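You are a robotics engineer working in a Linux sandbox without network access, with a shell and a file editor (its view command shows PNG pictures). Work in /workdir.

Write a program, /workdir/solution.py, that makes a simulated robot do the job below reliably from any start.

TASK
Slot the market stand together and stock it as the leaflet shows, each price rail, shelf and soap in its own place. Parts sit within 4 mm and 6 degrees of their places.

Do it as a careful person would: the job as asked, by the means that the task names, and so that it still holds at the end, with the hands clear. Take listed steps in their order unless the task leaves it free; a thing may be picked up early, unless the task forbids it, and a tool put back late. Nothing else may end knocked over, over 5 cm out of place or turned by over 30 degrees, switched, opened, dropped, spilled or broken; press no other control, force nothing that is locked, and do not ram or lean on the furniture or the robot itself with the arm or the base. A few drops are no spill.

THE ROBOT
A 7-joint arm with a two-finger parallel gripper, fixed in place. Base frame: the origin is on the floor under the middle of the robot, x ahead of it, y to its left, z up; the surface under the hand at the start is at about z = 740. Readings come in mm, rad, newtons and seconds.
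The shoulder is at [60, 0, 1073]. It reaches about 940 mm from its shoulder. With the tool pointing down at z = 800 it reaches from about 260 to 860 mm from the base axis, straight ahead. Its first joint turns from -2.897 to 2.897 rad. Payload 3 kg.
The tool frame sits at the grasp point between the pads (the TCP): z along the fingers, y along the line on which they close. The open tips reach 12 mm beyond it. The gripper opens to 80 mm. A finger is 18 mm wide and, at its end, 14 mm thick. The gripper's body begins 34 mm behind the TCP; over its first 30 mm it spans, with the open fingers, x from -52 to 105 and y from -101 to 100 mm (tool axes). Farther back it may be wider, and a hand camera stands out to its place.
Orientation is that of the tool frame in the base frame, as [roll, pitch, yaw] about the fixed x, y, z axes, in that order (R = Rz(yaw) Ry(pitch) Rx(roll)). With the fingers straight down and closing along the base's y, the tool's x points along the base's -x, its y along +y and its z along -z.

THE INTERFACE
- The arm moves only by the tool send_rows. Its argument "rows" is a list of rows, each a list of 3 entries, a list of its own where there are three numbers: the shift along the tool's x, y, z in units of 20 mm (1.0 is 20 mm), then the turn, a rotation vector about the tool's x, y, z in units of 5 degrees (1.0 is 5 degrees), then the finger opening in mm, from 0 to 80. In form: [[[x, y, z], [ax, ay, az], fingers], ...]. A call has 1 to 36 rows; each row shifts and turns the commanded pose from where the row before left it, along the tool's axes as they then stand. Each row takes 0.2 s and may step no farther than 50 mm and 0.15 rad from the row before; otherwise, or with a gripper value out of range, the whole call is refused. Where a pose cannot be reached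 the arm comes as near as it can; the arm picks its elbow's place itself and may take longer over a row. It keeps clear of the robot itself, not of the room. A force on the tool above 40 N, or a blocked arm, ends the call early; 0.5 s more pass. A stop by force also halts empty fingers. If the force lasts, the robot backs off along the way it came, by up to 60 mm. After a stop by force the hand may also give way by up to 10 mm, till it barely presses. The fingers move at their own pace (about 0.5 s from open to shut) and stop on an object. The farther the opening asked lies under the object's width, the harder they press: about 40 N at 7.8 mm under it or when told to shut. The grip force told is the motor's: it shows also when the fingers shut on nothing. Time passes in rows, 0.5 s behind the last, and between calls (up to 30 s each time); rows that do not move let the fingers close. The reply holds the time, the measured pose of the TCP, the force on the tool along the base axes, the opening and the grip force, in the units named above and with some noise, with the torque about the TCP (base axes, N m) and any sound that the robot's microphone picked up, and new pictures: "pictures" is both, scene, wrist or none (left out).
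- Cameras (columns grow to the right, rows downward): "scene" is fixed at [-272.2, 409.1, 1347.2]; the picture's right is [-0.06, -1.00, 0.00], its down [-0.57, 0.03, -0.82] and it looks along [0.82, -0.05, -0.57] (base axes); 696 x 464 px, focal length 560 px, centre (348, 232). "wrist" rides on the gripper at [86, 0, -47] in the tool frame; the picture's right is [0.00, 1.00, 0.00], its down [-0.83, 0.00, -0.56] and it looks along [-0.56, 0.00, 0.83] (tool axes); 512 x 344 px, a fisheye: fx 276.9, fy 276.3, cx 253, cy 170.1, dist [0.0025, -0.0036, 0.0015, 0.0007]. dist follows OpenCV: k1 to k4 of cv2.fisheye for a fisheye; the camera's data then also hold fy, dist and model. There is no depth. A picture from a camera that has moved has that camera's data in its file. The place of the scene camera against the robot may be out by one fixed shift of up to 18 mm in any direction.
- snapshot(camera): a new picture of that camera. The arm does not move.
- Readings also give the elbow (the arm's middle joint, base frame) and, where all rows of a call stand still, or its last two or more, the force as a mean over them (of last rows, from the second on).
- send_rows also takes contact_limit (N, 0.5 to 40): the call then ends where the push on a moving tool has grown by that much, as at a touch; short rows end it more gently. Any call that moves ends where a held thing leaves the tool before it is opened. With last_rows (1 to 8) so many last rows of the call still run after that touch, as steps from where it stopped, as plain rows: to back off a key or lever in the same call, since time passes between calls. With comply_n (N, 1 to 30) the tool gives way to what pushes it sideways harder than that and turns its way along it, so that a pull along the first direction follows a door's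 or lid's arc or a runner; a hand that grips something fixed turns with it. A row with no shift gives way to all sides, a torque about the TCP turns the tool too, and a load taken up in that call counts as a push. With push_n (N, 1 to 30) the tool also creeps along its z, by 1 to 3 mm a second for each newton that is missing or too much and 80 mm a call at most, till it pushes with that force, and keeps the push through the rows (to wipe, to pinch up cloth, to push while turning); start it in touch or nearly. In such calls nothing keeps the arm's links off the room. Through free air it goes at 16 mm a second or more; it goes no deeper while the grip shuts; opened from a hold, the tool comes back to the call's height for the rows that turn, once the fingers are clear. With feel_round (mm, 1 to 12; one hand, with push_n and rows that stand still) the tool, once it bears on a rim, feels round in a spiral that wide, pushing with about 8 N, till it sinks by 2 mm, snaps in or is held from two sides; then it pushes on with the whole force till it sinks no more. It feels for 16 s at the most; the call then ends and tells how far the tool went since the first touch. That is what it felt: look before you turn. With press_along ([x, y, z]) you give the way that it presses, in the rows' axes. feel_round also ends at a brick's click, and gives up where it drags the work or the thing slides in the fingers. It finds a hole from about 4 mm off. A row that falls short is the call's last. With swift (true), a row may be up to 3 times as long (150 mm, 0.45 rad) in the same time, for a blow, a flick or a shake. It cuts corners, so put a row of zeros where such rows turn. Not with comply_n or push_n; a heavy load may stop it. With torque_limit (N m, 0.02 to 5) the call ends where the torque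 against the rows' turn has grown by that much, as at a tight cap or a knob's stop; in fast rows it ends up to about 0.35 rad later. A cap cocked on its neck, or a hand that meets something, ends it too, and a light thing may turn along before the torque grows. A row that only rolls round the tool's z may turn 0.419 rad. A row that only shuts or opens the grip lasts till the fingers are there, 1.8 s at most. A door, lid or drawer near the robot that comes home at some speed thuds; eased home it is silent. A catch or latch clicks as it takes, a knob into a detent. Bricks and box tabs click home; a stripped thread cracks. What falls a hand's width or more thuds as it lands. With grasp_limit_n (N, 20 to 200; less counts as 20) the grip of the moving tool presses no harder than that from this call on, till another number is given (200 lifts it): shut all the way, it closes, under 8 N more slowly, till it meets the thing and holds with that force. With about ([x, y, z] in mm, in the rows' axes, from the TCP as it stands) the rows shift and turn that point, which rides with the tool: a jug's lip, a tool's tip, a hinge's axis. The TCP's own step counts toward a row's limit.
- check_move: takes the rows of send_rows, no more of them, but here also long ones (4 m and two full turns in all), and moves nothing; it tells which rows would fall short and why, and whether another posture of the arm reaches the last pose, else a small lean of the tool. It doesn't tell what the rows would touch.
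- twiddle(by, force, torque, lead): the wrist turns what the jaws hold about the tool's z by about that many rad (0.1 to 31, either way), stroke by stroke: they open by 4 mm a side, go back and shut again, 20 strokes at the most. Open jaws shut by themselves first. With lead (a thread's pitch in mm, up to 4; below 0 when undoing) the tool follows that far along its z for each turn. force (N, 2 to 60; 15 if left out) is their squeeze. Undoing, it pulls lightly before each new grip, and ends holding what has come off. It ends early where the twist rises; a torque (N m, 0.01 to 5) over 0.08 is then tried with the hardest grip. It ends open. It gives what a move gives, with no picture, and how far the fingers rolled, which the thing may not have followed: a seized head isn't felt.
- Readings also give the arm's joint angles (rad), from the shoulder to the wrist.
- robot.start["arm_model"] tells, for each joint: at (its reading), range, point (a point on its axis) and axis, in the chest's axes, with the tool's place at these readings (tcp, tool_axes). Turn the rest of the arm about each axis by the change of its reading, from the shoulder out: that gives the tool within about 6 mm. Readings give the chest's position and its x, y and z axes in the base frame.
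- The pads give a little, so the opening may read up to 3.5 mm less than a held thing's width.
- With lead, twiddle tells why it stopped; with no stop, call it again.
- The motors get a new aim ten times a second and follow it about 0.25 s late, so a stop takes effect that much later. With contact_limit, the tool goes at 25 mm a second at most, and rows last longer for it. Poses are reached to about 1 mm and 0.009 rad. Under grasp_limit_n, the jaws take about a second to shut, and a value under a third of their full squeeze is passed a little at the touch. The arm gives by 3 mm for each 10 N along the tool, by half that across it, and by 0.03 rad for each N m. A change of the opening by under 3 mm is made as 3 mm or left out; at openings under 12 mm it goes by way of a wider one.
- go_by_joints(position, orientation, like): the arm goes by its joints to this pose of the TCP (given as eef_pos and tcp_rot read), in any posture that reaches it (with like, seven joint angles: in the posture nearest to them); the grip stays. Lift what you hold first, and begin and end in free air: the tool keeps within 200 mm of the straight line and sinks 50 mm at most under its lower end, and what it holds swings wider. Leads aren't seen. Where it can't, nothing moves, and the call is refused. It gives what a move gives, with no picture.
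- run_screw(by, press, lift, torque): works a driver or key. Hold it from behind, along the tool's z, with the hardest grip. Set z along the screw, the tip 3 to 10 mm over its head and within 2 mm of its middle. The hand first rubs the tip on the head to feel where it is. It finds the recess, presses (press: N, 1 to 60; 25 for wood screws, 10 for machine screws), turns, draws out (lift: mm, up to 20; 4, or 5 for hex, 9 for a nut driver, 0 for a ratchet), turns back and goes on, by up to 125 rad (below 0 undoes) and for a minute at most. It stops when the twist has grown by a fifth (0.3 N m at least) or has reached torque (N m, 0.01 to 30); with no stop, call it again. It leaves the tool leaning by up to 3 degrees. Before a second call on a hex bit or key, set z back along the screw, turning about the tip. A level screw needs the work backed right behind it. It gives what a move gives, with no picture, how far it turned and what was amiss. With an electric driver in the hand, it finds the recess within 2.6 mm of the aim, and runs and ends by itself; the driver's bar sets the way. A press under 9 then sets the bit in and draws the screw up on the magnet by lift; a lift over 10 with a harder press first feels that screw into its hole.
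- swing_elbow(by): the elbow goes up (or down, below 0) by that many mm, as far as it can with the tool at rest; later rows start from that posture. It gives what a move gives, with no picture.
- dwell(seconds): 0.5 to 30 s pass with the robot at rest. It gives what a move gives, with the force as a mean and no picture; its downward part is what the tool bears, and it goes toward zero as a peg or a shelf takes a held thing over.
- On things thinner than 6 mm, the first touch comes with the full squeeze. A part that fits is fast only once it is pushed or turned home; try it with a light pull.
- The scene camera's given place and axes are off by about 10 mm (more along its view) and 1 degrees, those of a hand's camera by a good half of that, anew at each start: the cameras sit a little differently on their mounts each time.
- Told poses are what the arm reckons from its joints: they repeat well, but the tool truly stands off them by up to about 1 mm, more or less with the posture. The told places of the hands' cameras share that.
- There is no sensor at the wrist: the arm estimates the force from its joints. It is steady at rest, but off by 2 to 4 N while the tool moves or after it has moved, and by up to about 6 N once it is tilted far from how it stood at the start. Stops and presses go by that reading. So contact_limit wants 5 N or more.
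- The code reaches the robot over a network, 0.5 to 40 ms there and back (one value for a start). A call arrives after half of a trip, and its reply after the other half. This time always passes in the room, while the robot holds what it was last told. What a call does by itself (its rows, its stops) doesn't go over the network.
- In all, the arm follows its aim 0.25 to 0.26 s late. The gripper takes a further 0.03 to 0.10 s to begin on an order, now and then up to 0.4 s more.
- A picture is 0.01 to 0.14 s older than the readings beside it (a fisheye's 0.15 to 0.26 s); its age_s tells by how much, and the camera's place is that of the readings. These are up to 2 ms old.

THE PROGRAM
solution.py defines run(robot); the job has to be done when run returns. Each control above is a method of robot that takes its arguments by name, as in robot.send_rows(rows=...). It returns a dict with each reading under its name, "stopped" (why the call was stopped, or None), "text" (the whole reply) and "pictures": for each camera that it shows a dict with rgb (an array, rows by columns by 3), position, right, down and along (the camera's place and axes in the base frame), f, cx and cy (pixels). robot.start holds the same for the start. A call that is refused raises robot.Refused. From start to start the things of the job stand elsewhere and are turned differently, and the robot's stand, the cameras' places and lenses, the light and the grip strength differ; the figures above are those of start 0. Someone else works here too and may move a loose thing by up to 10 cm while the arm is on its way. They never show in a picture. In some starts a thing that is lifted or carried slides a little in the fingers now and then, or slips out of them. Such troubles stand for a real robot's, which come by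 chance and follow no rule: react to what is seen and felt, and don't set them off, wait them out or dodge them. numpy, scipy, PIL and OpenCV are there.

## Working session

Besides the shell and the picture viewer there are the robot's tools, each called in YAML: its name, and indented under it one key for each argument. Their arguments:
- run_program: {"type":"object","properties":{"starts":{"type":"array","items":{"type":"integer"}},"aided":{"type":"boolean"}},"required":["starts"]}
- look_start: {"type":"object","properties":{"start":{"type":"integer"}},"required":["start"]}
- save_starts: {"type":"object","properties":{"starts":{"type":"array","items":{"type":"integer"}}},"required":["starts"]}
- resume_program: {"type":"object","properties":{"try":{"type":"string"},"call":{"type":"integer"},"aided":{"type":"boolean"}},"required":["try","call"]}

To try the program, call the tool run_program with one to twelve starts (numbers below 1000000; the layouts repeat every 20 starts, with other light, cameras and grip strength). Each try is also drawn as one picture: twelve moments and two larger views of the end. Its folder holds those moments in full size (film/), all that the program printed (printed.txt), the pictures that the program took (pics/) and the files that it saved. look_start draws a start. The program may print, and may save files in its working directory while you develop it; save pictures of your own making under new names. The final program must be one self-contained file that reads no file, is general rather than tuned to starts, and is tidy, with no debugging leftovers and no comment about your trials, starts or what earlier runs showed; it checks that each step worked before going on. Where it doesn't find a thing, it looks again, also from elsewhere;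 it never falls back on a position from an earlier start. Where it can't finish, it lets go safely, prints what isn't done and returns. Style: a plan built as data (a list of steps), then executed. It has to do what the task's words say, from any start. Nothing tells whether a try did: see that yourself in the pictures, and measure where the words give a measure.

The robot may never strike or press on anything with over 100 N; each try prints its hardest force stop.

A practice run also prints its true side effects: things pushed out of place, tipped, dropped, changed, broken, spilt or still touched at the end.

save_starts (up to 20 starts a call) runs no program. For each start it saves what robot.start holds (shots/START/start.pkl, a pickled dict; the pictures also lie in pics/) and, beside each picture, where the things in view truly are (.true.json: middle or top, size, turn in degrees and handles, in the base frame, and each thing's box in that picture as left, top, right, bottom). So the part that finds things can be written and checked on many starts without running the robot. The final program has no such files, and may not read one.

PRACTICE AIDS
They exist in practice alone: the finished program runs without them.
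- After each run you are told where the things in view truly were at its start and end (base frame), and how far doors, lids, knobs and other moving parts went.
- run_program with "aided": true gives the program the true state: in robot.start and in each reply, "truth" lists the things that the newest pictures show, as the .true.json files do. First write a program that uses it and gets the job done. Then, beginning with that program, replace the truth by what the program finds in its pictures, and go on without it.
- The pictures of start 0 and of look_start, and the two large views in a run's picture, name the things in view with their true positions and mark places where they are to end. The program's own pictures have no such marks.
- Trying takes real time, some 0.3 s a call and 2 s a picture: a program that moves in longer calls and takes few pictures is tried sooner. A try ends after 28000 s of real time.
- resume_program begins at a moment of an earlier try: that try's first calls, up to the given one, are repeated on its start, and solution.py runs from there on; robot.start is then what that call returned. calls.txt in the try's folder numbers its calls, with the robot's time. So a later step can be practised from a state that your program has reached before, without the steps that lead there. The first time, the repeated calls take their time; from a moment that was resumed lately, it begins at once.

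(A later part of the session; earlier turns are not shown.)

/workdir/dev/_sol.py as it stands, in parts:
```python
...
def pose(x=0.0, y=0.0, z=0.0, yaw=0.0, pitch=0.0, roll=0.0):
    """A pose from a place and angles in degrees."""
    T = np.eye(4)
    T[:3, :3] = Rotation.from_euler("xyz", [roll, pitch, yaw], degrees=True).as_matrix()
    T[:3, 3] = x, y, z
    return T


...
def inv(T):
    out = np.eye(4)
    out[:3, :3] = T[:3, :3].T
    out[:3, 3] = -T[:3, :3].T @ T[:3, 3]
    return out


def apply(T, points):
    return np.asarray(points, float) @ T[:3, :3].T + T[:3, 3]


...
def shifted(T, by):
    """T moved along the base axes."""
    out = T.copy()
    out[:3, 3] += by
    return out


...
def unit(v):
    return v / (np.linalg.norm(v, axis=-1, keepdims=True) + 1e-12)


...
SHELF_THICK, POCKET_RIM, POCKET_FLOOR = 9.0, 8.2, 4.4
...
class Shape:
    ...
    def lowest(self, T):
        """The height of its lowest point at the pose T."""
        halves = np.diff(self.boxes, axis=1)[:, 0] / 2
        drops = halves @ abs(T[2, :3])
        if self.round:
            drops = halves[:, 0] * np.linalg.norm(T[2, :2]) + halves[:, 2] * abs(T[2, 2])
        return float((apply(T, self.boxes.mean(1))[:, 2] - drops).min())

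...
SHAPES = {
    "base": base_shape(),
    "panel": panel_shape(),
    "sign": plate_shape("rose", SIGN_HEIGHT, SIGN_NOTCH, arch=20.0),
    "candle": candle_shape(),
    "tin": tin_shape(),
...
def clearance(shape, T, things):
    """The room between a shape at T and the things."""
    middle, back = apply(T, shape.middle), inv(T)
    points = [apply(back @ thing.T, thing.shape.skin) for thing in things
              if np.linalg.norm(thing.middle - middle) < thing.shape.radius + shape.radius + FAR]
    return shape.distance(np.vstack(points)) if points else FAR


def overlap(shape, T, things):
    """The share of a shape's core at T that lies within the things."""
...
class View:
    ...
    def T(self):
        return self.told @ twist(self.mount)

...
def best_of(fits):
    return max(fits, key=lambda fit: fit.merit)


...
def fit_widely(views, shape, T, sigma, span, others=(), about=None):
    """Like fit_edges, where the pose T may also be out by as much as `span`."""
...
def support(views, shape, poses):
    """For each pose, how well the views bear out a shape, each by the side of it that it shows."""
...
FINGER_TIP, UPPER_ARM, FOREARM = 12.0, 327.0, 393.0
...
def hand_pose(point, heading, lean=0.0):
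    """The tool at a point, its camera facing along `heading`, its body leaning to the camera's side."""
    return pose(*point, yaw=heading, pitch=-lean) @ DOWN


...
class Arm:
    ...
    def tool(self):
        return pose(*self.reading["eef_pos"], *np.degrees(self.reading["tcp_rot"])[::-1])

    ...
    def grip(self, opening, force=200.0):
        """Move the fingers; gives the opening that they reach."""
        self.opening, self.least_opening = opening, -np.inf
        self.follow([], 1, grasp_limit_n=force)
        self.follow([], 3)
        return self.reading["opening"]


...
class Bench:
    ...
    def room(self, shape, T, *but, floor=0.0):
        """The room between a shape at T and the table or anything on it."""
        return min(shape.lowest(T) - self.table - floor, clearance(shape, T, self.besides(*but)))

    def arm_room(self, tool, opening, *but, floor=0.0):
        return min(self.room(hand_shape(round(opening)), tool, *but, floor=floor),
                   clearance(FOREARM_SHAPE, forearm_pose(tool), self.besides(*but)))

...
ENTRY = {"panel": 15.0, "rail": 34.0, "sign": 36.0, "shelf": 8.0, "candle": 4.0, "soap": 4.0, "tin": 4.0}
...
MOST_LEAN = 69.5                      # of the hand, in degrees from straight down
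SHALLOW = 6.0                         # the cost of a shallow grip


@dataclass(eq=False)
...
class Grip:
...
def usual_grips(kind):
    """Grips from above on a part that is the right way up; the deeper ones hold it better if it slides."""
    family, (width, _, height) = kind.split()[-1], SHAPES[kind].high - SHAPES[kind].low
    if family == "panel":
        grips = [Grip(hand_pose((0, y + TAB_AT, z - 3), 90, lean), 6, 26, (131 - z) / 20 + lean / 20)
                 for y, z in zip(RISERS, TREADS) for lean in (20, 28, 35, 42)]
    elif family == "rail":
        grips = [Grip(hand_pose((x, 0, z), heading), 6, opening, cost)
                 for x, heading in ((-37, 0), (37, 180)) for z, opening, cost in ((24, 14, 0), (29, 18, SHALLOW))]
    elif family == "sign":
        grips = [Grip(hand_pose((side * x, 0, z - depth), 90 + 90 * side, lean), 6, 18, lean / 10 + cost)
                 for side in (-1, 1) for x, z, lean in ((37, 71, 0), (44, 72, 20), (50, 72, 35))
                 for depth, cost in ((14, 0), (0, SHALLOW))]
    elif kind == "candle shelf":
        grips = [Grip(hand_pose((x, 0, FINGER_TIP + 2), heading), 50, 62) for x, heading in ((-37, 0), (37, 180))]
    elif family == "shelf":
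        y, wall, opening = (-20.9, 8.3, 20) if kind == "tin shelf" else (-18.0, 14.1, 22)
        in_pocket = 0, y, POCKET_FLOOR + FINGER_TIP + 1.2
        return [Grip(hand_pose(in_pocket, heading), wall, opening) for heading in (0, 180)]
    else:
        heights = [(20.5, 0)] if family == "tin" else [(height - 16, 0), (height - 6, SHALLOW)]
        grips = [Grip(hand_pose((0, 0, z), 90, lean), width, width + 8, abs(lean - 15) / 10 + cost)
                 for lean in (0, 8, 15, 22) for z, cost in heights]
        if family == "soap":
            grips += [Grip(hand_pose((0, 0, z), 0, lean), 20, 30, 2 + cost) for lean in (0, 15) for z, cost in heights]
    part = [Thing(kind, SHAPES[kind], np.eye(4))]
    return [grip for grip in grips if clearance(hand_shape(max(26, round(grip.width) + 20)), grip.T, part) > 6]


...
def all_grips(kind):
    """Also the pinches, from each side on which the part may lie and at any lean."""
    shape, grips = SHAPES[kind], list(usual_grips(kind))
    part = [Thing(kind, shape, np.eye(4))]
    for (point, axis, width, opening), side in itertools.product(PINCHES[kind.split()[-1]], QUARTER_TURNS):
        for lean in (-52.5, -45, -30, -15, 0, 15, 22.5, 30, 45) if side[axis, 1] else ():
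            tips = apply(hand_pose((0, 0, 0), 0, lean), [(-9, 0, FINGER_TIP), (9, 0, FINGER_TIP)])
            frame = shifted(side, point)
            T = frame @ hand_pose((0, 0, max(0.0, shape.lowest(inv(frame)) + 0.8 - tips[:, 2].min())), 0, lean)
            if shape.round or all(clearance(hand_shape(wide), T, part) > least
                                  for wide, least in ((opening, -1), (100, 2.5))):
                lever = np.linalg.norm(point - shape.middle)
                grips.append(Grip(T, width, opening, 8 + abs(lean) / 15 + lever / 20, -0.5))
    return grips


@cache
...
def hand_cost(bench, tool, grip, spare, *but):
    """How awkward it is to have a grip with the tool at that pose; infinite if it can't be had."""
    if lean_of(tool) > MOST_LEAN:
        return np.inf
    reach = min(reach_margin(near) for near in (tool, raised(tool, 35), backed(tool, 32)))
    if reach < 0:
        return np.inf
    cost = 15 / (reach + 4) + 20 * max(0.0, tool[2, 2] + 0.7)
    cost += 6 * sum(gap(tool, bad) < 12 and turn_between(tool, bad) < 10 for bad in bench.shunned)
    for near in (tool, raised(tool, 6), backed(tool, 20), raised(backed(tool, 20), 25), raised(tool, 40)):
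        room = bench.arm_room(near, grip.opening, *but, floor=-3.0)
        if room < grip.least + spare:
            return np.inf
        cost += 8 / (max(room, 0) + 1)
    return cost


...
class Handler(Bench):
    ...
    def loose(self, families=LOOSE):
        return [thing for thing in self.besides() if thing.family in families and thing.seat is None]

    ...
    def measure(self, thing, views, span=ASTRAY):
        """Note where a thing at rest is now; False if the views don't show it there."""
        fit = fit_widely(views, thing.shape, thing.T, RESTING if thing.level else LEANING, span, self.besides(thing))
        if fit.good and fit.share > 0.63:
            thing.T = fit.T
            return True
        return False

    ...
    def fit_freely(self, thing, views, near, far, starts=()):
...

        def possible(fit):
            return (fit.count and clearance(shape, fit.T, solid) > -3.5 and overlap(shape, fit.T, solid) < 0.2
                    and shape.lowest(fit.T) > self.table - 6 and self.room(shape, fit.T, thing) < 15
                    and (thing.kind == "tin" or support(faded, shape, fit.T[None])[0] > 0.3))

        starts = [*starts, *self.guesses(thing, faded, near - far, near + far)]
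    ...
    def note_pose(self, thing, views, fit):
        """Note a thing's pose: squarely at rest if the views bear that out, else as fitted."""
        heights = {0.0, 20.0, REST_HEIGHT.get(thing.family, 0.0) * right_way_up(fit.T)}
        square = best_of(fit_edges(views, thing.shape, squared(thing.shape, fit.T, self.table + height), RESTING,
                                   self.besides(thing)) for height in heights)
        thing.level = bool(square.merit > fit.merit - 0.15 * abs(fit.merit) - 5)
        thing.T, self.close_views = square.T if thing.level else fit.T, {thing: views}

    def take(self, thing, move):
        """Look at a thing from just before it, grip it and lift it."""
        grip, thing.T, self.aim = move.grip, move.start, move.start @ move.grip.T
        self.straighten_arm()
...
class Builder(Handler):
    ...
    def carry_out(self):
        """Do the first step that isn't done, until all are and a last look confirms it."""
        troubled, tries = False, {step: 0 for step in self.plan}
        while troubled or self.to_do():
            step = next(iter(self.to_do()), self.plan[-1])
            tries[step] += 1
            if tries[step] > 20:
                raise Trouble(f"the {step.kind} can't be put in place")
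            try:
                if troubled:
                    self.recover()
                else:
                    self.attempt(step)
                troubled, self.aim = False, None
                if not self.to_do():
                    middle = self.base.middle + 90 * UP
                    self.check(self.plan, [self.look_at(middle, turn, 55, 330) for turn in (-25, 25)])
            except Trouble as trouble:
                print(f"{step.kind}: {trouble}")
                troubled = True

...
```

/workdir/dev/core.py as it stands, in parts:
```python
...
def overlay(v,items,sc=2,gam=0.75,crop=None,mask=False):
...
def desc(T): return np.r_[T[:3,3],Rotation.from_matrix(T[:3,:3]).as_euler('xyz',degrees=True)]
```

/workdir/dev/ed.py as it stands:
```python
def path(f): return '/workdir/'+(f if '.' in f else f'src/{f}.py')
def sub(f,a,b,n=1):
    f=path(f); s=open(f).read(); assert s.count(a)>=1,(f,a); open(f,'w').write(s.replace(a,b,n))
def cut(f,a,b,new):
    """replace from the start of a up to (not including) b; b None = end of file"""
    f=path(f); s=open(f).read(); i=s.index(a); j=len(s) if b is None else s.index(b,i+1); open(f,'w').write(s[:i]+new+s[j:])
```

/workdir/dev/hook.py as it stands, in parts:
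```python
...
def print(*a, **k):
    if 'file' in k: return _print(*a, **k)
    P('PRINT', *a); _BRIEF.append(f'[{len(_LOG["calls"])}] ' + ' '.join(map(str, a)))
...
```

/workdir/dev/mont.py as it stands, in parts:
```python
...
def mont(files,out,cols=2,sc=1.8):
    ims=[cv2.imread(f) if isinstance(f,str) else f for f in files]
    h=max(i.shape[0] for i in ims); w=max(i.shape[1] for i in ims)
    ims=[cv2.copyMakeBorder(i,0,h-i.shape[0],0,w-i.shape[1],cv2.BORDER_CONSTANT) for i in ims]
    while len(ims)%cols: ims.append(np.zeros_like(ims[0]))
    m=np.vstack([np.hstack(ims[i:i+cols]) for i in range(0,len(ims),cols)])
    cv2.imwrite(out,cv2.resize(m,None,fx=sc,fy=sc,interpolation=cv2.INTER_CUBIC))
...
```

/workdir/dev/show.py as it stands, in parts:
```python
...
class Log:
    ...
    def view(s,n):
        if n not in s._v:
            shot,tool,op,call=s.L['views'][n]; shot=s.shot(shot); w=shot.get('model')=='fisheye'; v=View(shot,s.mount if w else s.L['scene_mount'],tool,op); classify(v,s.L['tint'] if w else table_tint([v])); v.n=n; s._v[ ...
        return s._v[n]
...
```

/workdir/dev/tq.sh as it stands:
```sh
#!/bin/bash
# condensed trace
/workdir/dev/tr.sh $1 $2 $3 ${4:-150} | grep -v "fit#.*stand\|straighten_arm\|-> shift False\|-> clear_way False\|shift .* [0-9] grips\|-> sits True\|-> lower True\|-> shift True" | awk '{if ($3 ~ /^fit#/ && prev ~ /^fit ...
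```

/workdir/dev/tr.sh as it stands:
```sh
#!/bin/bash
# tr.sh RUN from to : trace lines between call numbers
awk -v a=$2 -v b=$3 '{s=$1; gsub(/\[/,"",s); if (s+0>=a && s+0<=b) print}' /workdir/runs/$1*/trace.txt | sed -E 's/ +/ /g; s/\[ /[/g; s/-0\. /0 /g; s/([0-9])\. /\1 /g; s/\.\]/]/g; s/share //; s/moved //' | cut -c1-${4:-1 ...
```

```bash
cd /workdir/dev; cat > e28.py <<'EOF'
from ed import *
sub('h_hand','''        def possible(fit):
            return (fit.count and clearance(shape, fit.T, solid) > -3.5 and overlap(shape, fit.T, solid) < 0.2
                    and shape.lowest(fit.T) > self.table - 6 and self.room(shape, fit.T, thing) < 15
                    and (thing.kind == "tin" or support(faded, shape, fit.T[None])[0] > 0.3))
''','''        def borne_out(T):
            blot = pose(*apply(T, shape.middle)[:2], shape.lowest(T))
            looks = [(shape, T), (SHAPES["blot"], blot)] if thing.kind == "tin" else [(shape, T)]
            return any(support(faded, look, at[None]) > 0.3 for look, at in looks)

        def possible(fit):
            return (fit.count and clearance(shape, fit.T, solid) > -3.5 and overlap(shape, fit.T, solid) < 0.2
                    and shape.lowest(fit.T) > self.table - 6 and self.room(shape, fit.T, thing) < 15
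                    and borne_out(fit.T))
''')
sub('h_hand','''        thing.T, self.close_views = square.T if thing.level else fit.T, {thing: views}
''','''        thing.T, self.close_views = square.T if thing.level else fit.T, {thing: views}
        for other in self.loose(ENTRY):
            if other is not thing and clearance(other.shape, other.T, [thing]) < 20:
                self.measure(other, views)
''')
sub('h_hand','''squarely at rest if the views bear that out, else as fitted."""''','''squarely at rest if the views bear that out, else as fitted; and its neighbours'."""''')
sub('g_grips','''        cost += 8 / (max(room, 0) + 1)
    return cost
''','''        cost += 8 / (max(room, 0) + 1)
    return cost if bench.arm_room(tool, grip.width, *but, floor=-3.0) > -1 else np.inf
''')
sub('g_grips','''                grips.append(Grip(T, width, opening, 8 + abs(lean) / 15 + lever / 20, -0.5))
''','''                grips.append(Grip(T, width, opening, 8 + abs(lean) / 15 + lever / 20, -0.5))
    if kind == "candle shelf":
        grips += [Grip(hand_pose((x, -22.7, IN_POCKET), heading), 4.5, 14, 12) for x, heading in ((-42, 0), (42, 180))]
''')
sub('g_grips','''        in_pocket = 0, y, POCKET_FLOOR + FINGER_TIP + 1.2
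        return [Grip(hand_pose(in_pocket, heading), wall, opening) for heading in (0, 180)]
''','''        return [Grip(hand_pose((0, y, IN_POCKET), heading), wall, opening) for heading in (0, 180)]
''')
sub('g_grips','''SHALLOW = 6.0                         # the cost of a shallow grip
''','''SHALLOW = 6.0                         # the cost of a shallow grip
IN_POCKET = POCKET_FLOOR + FINGER_TIP + 1.2
''')
sub('i_job','''    except Trouble as trouble:
        print(f"Giving up: {trouble}")''','''    except Exception as trouble:
        print(f"Giving up: {trouble}")''')
EOF
python e28.py; (python t60.py 020_start60:9 020_start60:12 017_start52:135 014_start52:141 019_start60:9 | sed -E 's/ +/ /g; s/\. / /g') ; ./tq.sh 021_start66 486 600 170;  ./tq.sh 021_start78 160 180 170; ./tq.sh 021_start78 700 740 170
```

```text
020_start60 9 tin [14, 15, 16] old [401 392 758 -87 9 102.] new [401 392 758 -87 4 102.] 0.92 217 sup 0.23 6.6s
020_start60 12 tin [17, 18, 19] old [401 392 758 88 7 -80.] new [401 392 758 88 -0 -80.] 0.81 284 sup 0.74 6.1s
017_start52 135 tin [130, 131, 132] old [501 255 777 65 -11 142.] new [523 290 803 114 -72 -80.] 0.00 0 sup 0.75 6.8s
014_start52 141 tin [136, 137, 138] old [ 496 322 770 -177 -5 -131.] new [134 376 762 179 1 8.] 0.84 209 sup 0.12 6.2s
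019_start60 9 tin [13, 14, 15] old [272 458 756 87 6 141.] new [273 458 757 -89 16 -38.] 0.83 218 sup 0.10 7.1s
[486  insert candle [42 39 140.4 0 0 0 ]
[490  fit#120 candle HELD [v86,v87] 0.60 n 9 [-19.6 0 -12.8 0 9.2 0 ]
[491  feel TOUCH end-goal [1.3 -1.1 14.9] F [0.4, 0.7, -0.8]
[495  fit#133 candle HELD [v88,v89] 0.86 n 12 [-4.2 0 -17.9 0 0.9 0 ]
[495  lower [618.8 322.3 881.8 0.1 -0.1 -44.7] 4.0
[496  PRINT candle: the arm fell short
[496  recover
[497  PRINT candle: the arm fell short
[497  recover
[498  put_back
[498  set_down [466 151.7 760.8 -90 15 -140 ]
[502  fit#147 candle HELD [v90,v91] 0.37 n 15 [-9 0 -9.6 0 -5.5 0 ]
[503  feel free end-goal [0.2 -0.7 0 ] F [3.4, 4.8, -2.5]
[506  fit#159 candle HELD [v92,v93] 0.78 n 18 [-0.2 0 -0.4 0 1.4 0 ]
[506  lower [466 151.7 760.8 -90 15 -140 ] 4.0
[511  feel free end-goal [0 -0.2 0.3] F [1.8, 4.4, 0.1]
[516  attempt candle
[516  clear_way candle [618.3 322.5 881.2 0 0 -44.5] 8 grips
[516  take candle 20.5 grip[0 0 32 0 -45 180] [466 151.5 760.8 130.3 -90 0 ]->[618.3 322.5 881.2 0 0 -119.5]
[523  fit#171 candle [v94] 0.32 n 31 [4.9 -5.4 0 0 0 1.1]
[523  find_again candle
[534  fit#172 candle [v95,v96,v97] 0.89 n 221 [-0.2 2 0.5 -2.3 -13.6 -1.7]
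[543  fit#175 candle [v98,v99,v100] 0.83 n 241 [0.1 0 0.1 -0.1 1.7 -0.1]
[543  PRINT candle: the candle isn't where it was
[543  recover
[544  attempt candle
[544  clear_way candle [618.3 322.5 881.2 0 0 -44.5] 8 grips
[544  take candle 21.7 grip[0 0 32 0 -45 180] [431.8 182.3 761 0.7 -90 131.1]->[618.3 322.5 881.2 0 0 -119.5]
[549  fit#178 candle [v98,v99,v100,v101] 0.73 n 277 [0.1 0.1 0.1 0 0 0.4]
[552  fit#179 candle [v98,v99,v100,v101,v102] 0.61 n 277 [0 0 0.1 0 0 0 ]
[552  find_again candle
[563  fit#180 candle [v103,v104,v105] 0.86 n 201 [0 0.6 0 0.3 -8.7 0 ]
[572  fit#183 candle [v106,v107,v108] 0.83 n 244 [0 0 0 0 5 -0.2]
[572  PRINT candle: the candle isn't where it was
[572  recover
[573  attempt candle
[573  clear_way candle [618.3 322.5 881.2 0 0 -44.5] 8 grips
[573  shift candle 152 grips
[573  take candle 28.7 grip[0 0 18 0 75 0] [358.3 217.3 761.4 177.5 -90 -6 ]->[465 150.7 746 0 -15 -90 ]
[579  fit#186 candle [v106,v107,v108,v109] 0.73 n 279 [-0.1 0.3 0 0 0 0 ]
[582  fit#187 candle [v106,v107,v108,v109,v110] 0.73 n 332 [-0.1 0.1 -0.3 -0.1 0 0.3]
[584  feel free end-goal [0.3 1.1 0.3] F [1.8, 2.3, 1.4]
[590  grip (0, 25) -> 38.9 26.6 F [2.3, 1.7, 0.4]
[591  set_down [465 150.7 746 0 -15 -90 ]
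[596  fit#188 candle HELD [v111,v112] 0.49 n 26 [-0.6 -0.3 2.9 0 -1 0 ]
[597  feel free end-goal [-0.3 0 0.5] F [0.7, 2.3, -4.5]
[600  fit#200 candle HELD [v113,v114] 0.50 n 26 [2.2 -0.3 0.3 0 -0.3 0 ]
[600  lower [465 150.7 746 0 -15 -90 ] 4.0
[164  sits panel [v29]
[164  attempt tin rail
[164  clear_way tin rail [756.1 -54 762.1 0 0 -177.6] 4 grips
[164  set_aside sign [hand,hand,hand,hand,arm,arm,arm,arm]
[164  shift sign 10 grips [hand,hand,hand,hand,arm,arm,arm,arm]
[164  take sign 6.1 grip[-44 0 58 0 -20 0] [634.5 -447.6 744.9 -0.1 -0.1 -89.3]->[835.4 -433.3 760.1 0 0 -27.8]
[169  fit#23 sign [v30] 1.00 n 168 [0.2 0.5 0.3 -0.1 0 0 ]
[172  fit#24 sign [v30,v31] 1.00 n 289 [0 0.2 0.1 -0.1 0.1 0 ]
[174  feel TOUCH end-goal [4.4 0.7 12.5] F [-1.3, -0.1, 1.6]
[174  PRINT tin rail: the fingers met something on their way to the sign
[174  recover
[175  attempt tin rail
[175  clear_way tin rail [756.1 -54 762.1 0 0 -177.6] 4 grips
[175  set_aside sign [hand,hand,hand,hand,arm,arm,arm,arm]
[175  shift sign 10 grips [hand,hand,hand,hand,arm,arm,arm,arm]
[175  take sign 11.6 grip[44 0 72 0 -20 180] [634.7 -446.9 745.2 0.2 0.2 90.7]->[835.4 -433.3 760.1 0 0 152.2]
[708  sits blue soap [v122]
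[708  attempt tin
[708  take tin 7.5 grip[0 0 20 0 -15 90] [556.9 158.9 740.4 0 0 14.9]->[818.2 -69.9 800.5 0 0 -176.8]
[713  fit#137 tin [v123] 0.86 n 81 [1.2 -0.6 -0.3 0 0 -1.8]
[716  fit#138 tin [v123,v124] 0.49 n 55 [0 -0.1 0 0 0 0 ]
[716  find_again tin
[727  fit#139 tin [v125,v126,v127] 0.92 n 261 [0.2 0.1 -0.1 -0.8 0.9 15.1]
[736  fit#142 tin [v128,v129,v130] 0.94 n 158 [0 0 0 0.1 0 0.2]
[736  PRINT tin: the tin isn't where it was
[736  recover
[737  attempt tin
[737  take tin 7.5 grip[0 0 20 0 -15 90] [549.2 13.1 740.2 0 0 14.4]->[818.2 -69.9 800.5 0 0 -176.8]
```

```bash
cd /workdir/dev; ./tr.sh 021_start66 478 498 170 | grep -v stand | awk '!(/HELD/ && c++>3)'; python show.py 021_start66 s=1 c=3 v85 f120 v87 f133 v89 v90; python - <<'EOF'
from show import *
G=Log('021_start66')
for i in (490,494,495,496):
    n,k,r=G.L['calls'][i]; print(i,n,len(k.get('rows',[])),{a:b for a,b in k.items() if a!='rows'},r['eef_pos'],r['opening'],r['stopped'],r['text'][:300].replace('\n',' | ') if i>=495 else '')
EOF
```

```text
[479 743s] feel free end-goal [0.6 0.2 0.8] F [-1.0, 0.4, -0.5]
[485 749s] grip (0, 25) -> 39.2 22.5 F [0.9, 2.0, -3.4]
[486 751s] insert candle [42 39 140.4 0 0 0 ]
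[490 756s] fit#120 candle HELD [v86,v87] 0.60 n 9 [-19.6 0 -12.8 0 9.2 0 ]
[490 756s] fit#121 candle HELD [v86,v87] 0.76 n 13 [-16.4 0 -6.6 0 4.2 0 ]
[490 756s] fit#122 candle HELD [v86,v87] 0.54 n 7 [-10 0 -5.4 0 -10.6 0 ]
[490 756s] fit#123 candle HELD [v86,v87] 0.35 n 14 [6.5 0 -4.5 0 -0.1 0 ]
[491 764s] feel TOUCH end-goal [1.3 -1.1 14.9] F [0.4, 0.7, -0.8]
[495 766s] lower [618.8 322.3 881.8 0.1 -0.1 -44.7] 4.0
[496 774s] PRINT candle: the arm fell short
[496 774s] recover
[497 776s] PRINT candle: the arm fell short
[497 776s] recover
[498 777s] put_back
[498 777s] set_down [466 151.7 760.8 -90 15 -140 ]
490 send_rows 9 {'pictures': 'none', 'contact_limit': 12.0} [619.3, 321.1, 935.7] 38.2 stopped in row 9: the force on the tool changed by as much as was asked; the commanded pose now lies on the row's line, as far along as the tool got Traceback (most recent call last):
  File "<stdin>", line 4, in <module>
KeyError: 'eef_pos'
```

View /workdir/v/show.png

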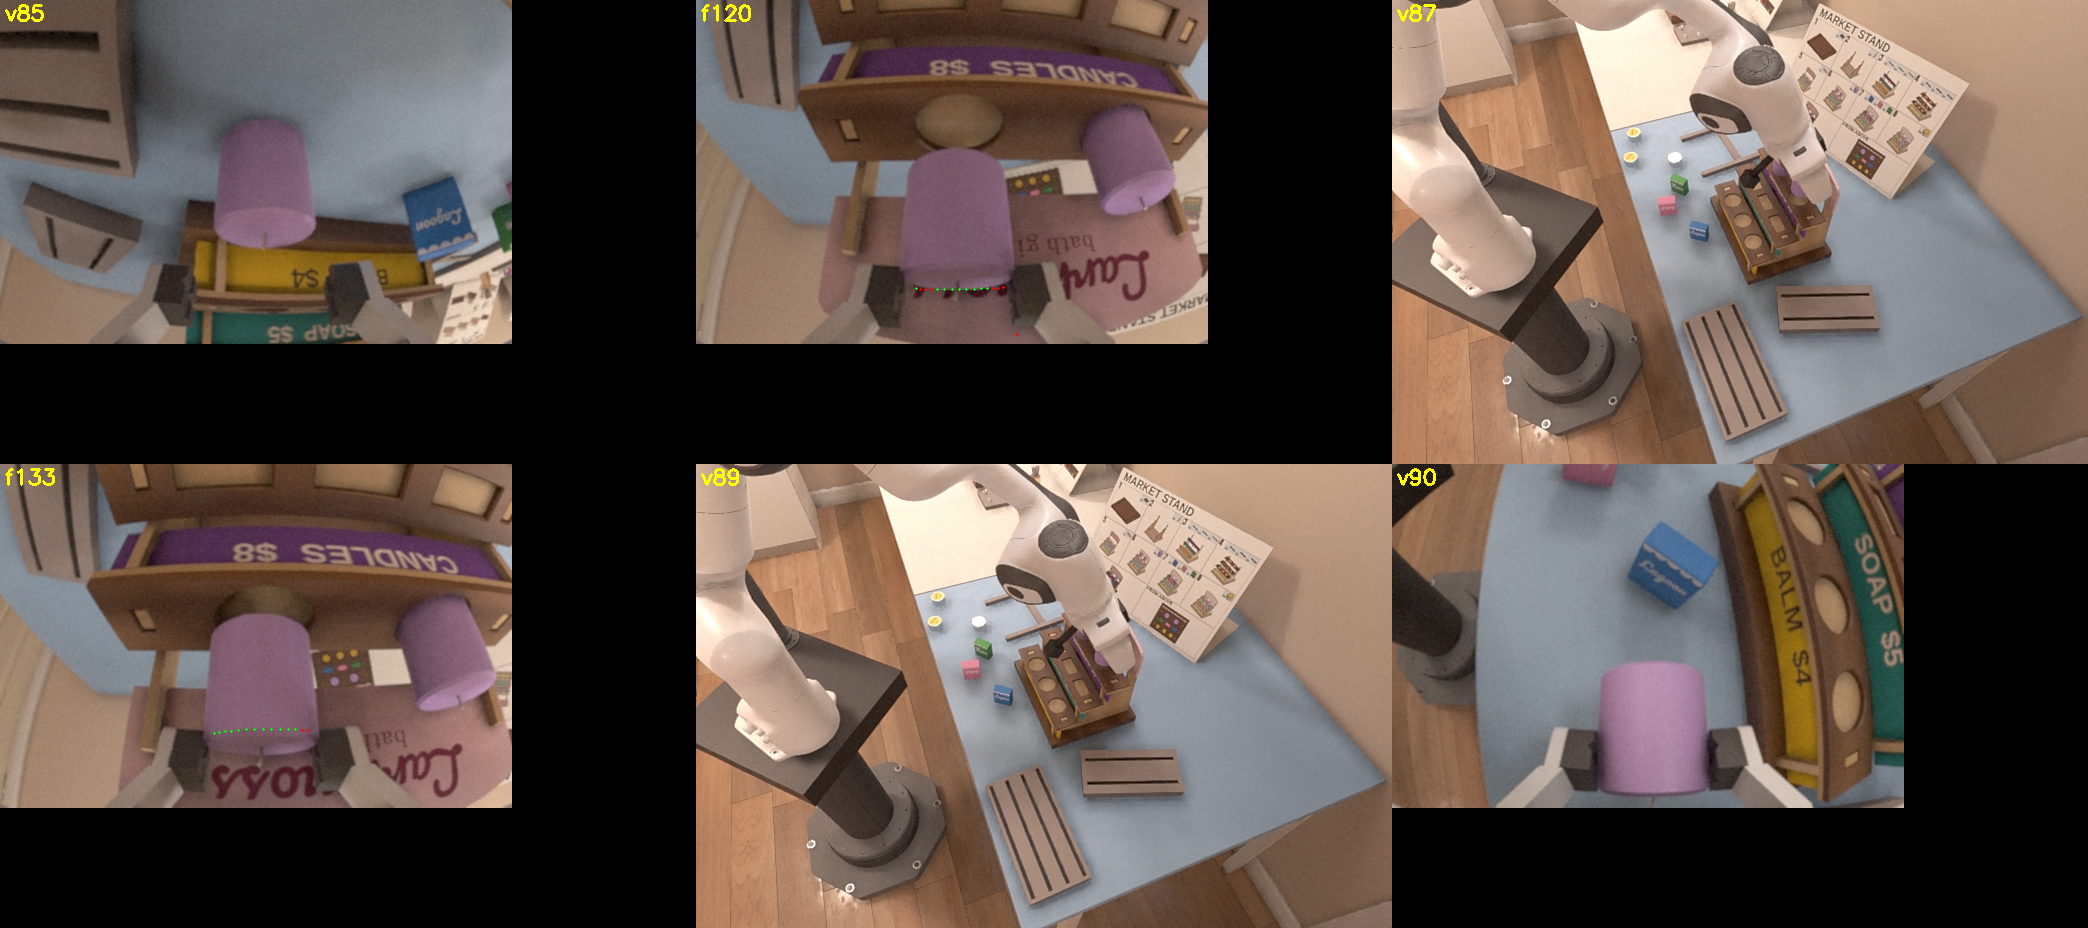

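```bash
cd /workdir/dev; cat > t62.py <<'EOF'
from state import *
import re
ims=[]
def held(run,n,show=True):
    G=Log(run); f,shape,views,others=G.fit(n); tool=G.view(f['views'][0]).tool; down=unit(-tool[2,:3]*[1,0,1]); best=[]
    for s in (0,8,16,24):
        fit=fit_widely(views,shape,shifted(f['T0'],s*down),f['sigma'],f['span'],others,np.eye(4)); best.append(fit)
        print(run,n,s,f'{fit.share:.2f} n {fit.count} m {fit.merit:.0f}',desc(fit.T@inv(f['T0'])).round(1))
    if show: ims.append(overlay(views[0],[(shape,best_of(best).T,others)],sc=1))
if __name__=='__main__':
    for a in sys.argv[1:]: held(a.split(':')[0],int(a.split(':')[1]))
    mont(ims,'/workdir/v/show.png',4,1)
EOF
python t62.py 021_start66:120 021_start66:133 021_start66:147 021_start66:188; python - <<'EOF'
from show import *
G=Log('021_start66')
for i in (495,496):
    n,k,r=G.L['calls'][i]; print(i,n,len(k.get('rows',[])),{a:b for a,b in k.items() if a!='rows'},r['eef_pos'],r['opening'],r['stopped'],r['text'][:500].replace('\n',' | '))
EOF
```

```text
021_start66 120 0 0.60 n 9 m 1 [-19.6  -0.  -12.8  -0.    9.2   0. ]
021_start66 120 8 0.92 n 91 m 57 [ 8.  -1.3 22.8  0.2 -2.9 -0.1]
021_start66 120 16 0.92 n 91 m 56 [ 8.  -1.3 22.8  0.2 -3.  -0.1]
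021_start66 120 24 0.92 n 91 m 57 [ 8.  -1.3 22.8  0.2 -2.9 -0.1]
021_start66 133 0 0.86 n 12 m 4 [ -4.2  -0.  -17.9  -0.    0.9   0. ]
021_start66 133 8 0.93 n 88 m 56 [ 7.7 -1.  21.4  0.1  0.5 -0.1]
021_start66 133 16 0.92 n 88 m 56 [ 7.6 -1.  21.4  0.1  0.8 -0.1]
021_start66 133 24 0.93 n 88 m 56 [ 7.7 -1.  21.4  0.1  0.5 -0. ]
021_start66 147 0 0.37 n 15 m -15 [-9.   0.  -9.6 -0.  -5.5  0. ]
021_start66 147 8 0.35 n 19 m -21 [-17.    0.   -7.6  -0.  -10.7   0. ]
021_start66 147 16 0.32 n 20 m -33 [-5.  -0.1 10.6  0.   9.5  0. ]
021_start66 147 24 0.21 n 13 m -41 [-14.9  -0.1  18.2   0.   -0.4   0. ]
021_start66 188 0 0.49 n 26 m 16 [-0.6 -0.3  2.9 -0.  -1.  -0. ]
021_start66 188 8 0.48 n 26 m 15 [-0.6 -0.3  2.8  0.  -0.9 -0. ]
021_start66 188 16 0.47 n 26 m 15 [ 2.4 -0.5  0.8 -0.   1.1 -0.1]
021_start66 188 24 0.21 n 15 m -23 [-8.2 -0.  14.   0.   6.8 -0. ]
495 send_rows 10 {'pictures': 'none'} [614.6, 318.4, 916.6] 38.9 None time_s: 774.2 | eef_pos: [614.6, 318.4, 916.6] | tcp_rot: [-3.134, 0.773, -2.344] | force: [0.1, -1.2, 25.7] | torque: [0.43, -0.37, 0.2] | opening: 38.9 | finger_force: 24.7 | joint angles: [0.922, 0.417, -0.34, 2.054, 1.944, 0.239, -1.995] | elbow: [202.2, 141.8, 1329.9] | joints allow a turn about the tool's z of: [5.236, -1.745] | chest position: [-0.7, -0.0, 1072.8] | chest axes: [[1.0, 0.0, 0.0006], [0.0, 1.0, 0.0003], [-0.0006, -0.0003, 1.0]]
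496 send_rows 5 {'pictures': 'none'} [613.6, 318.5, 922.8] 38.9 None time_s: 775.7 | eef_pos: [613.6, 318.5, 922.8] | tcp_rot: [-3.14, 0.751, -2.346] | force: [0.0, 0.4, -5.2] | torque: [0.15, -0.21, 0.01] | opening: 38.9 | finger_force: 24.7 | joint angles: [0.92, 0.398, -0.332, 2.068, 1.85, 0.225, -1.904] | elbow: [198.9, 138.1, 1334.1] | joints allow a turn about the tool's z of: [5.236, -1.745] | chest position: [0.2, 0.1, 1073.1] | chest axes: [[1.0, 0.0, 0.0], [0.0, 1.0, 0.0], [0.0, 0.0, 1.0]]
```

View /workdir/v/show.png

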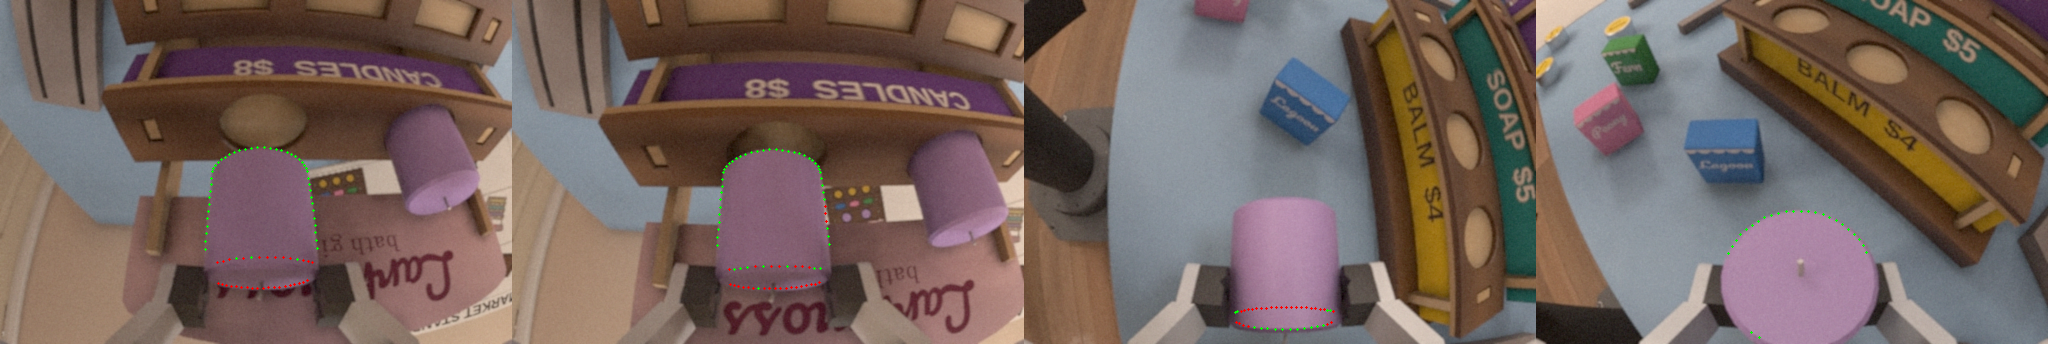

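```bash
cd /workdir; wc -l src/*.py; ls dev | head -150
```

```text
   120 src/a_geometry.py
   361 src/b_shapes.py
   285 src/c_camera.py
   256 src/d_search.py
   171 src/e_arm.py
   267 src/f_bench.py
   215 src/g_grips.py
   279 src/h_hand.py
   298 src/i_job.py
  2252 total
_sol.py
build.py
cal0.npy
cols.pkl
core.py
crop.py
drops.py
dry.py
e1.py
e10.py
e11.py
e12.py
e13.py
e14.py
e15.py
e16.py
e17.py
e18.py
e19.py
e2.py
e20.py
e21.py
e22.py
e23.py
e24.py
e25.py
e26.py
e27.py
e28.py
e3.py
e4.py
e5.py
e6.py
e7.py
e8.py
e9.py
ed.py
explib.py
hook.py
inject.py
mkresume.py
mont.py
mount0.npy
mounts.pkl
resume.py
show.py
src_012
src_015
src_017
src_021
state.py
t1.py
t10.py
t11.py
t12.py
t13.py
t14.py
t15.py
t16.py
t17.py
t18.py
t19.py
t2.py
t20.py
t21.py
t22.py
t23.py
t24.py
t25.py
t26.py
t27.py
t28.py
t29.py
t3.py
t30.py
t31.py
t32.py
t33.py
t34.py
t35.py
t36.py
t37.py
t38.py
t39.py
t4.py
t40.py
t41.py
t42.py
t43.py
t44.py
t45.py
t46.py
t47.py
t48.py
t49.py
t5.py
t50.py
t51.py
t52.py
t53.py
t54.py
t55.py
t56.py
t57.py
t6.py
t60.py
t61.py
t62.py
t7.py
t8.py
t9.py
tq.sh
tr.sh
vis.py
x1.py
x2.py
x3.py
```

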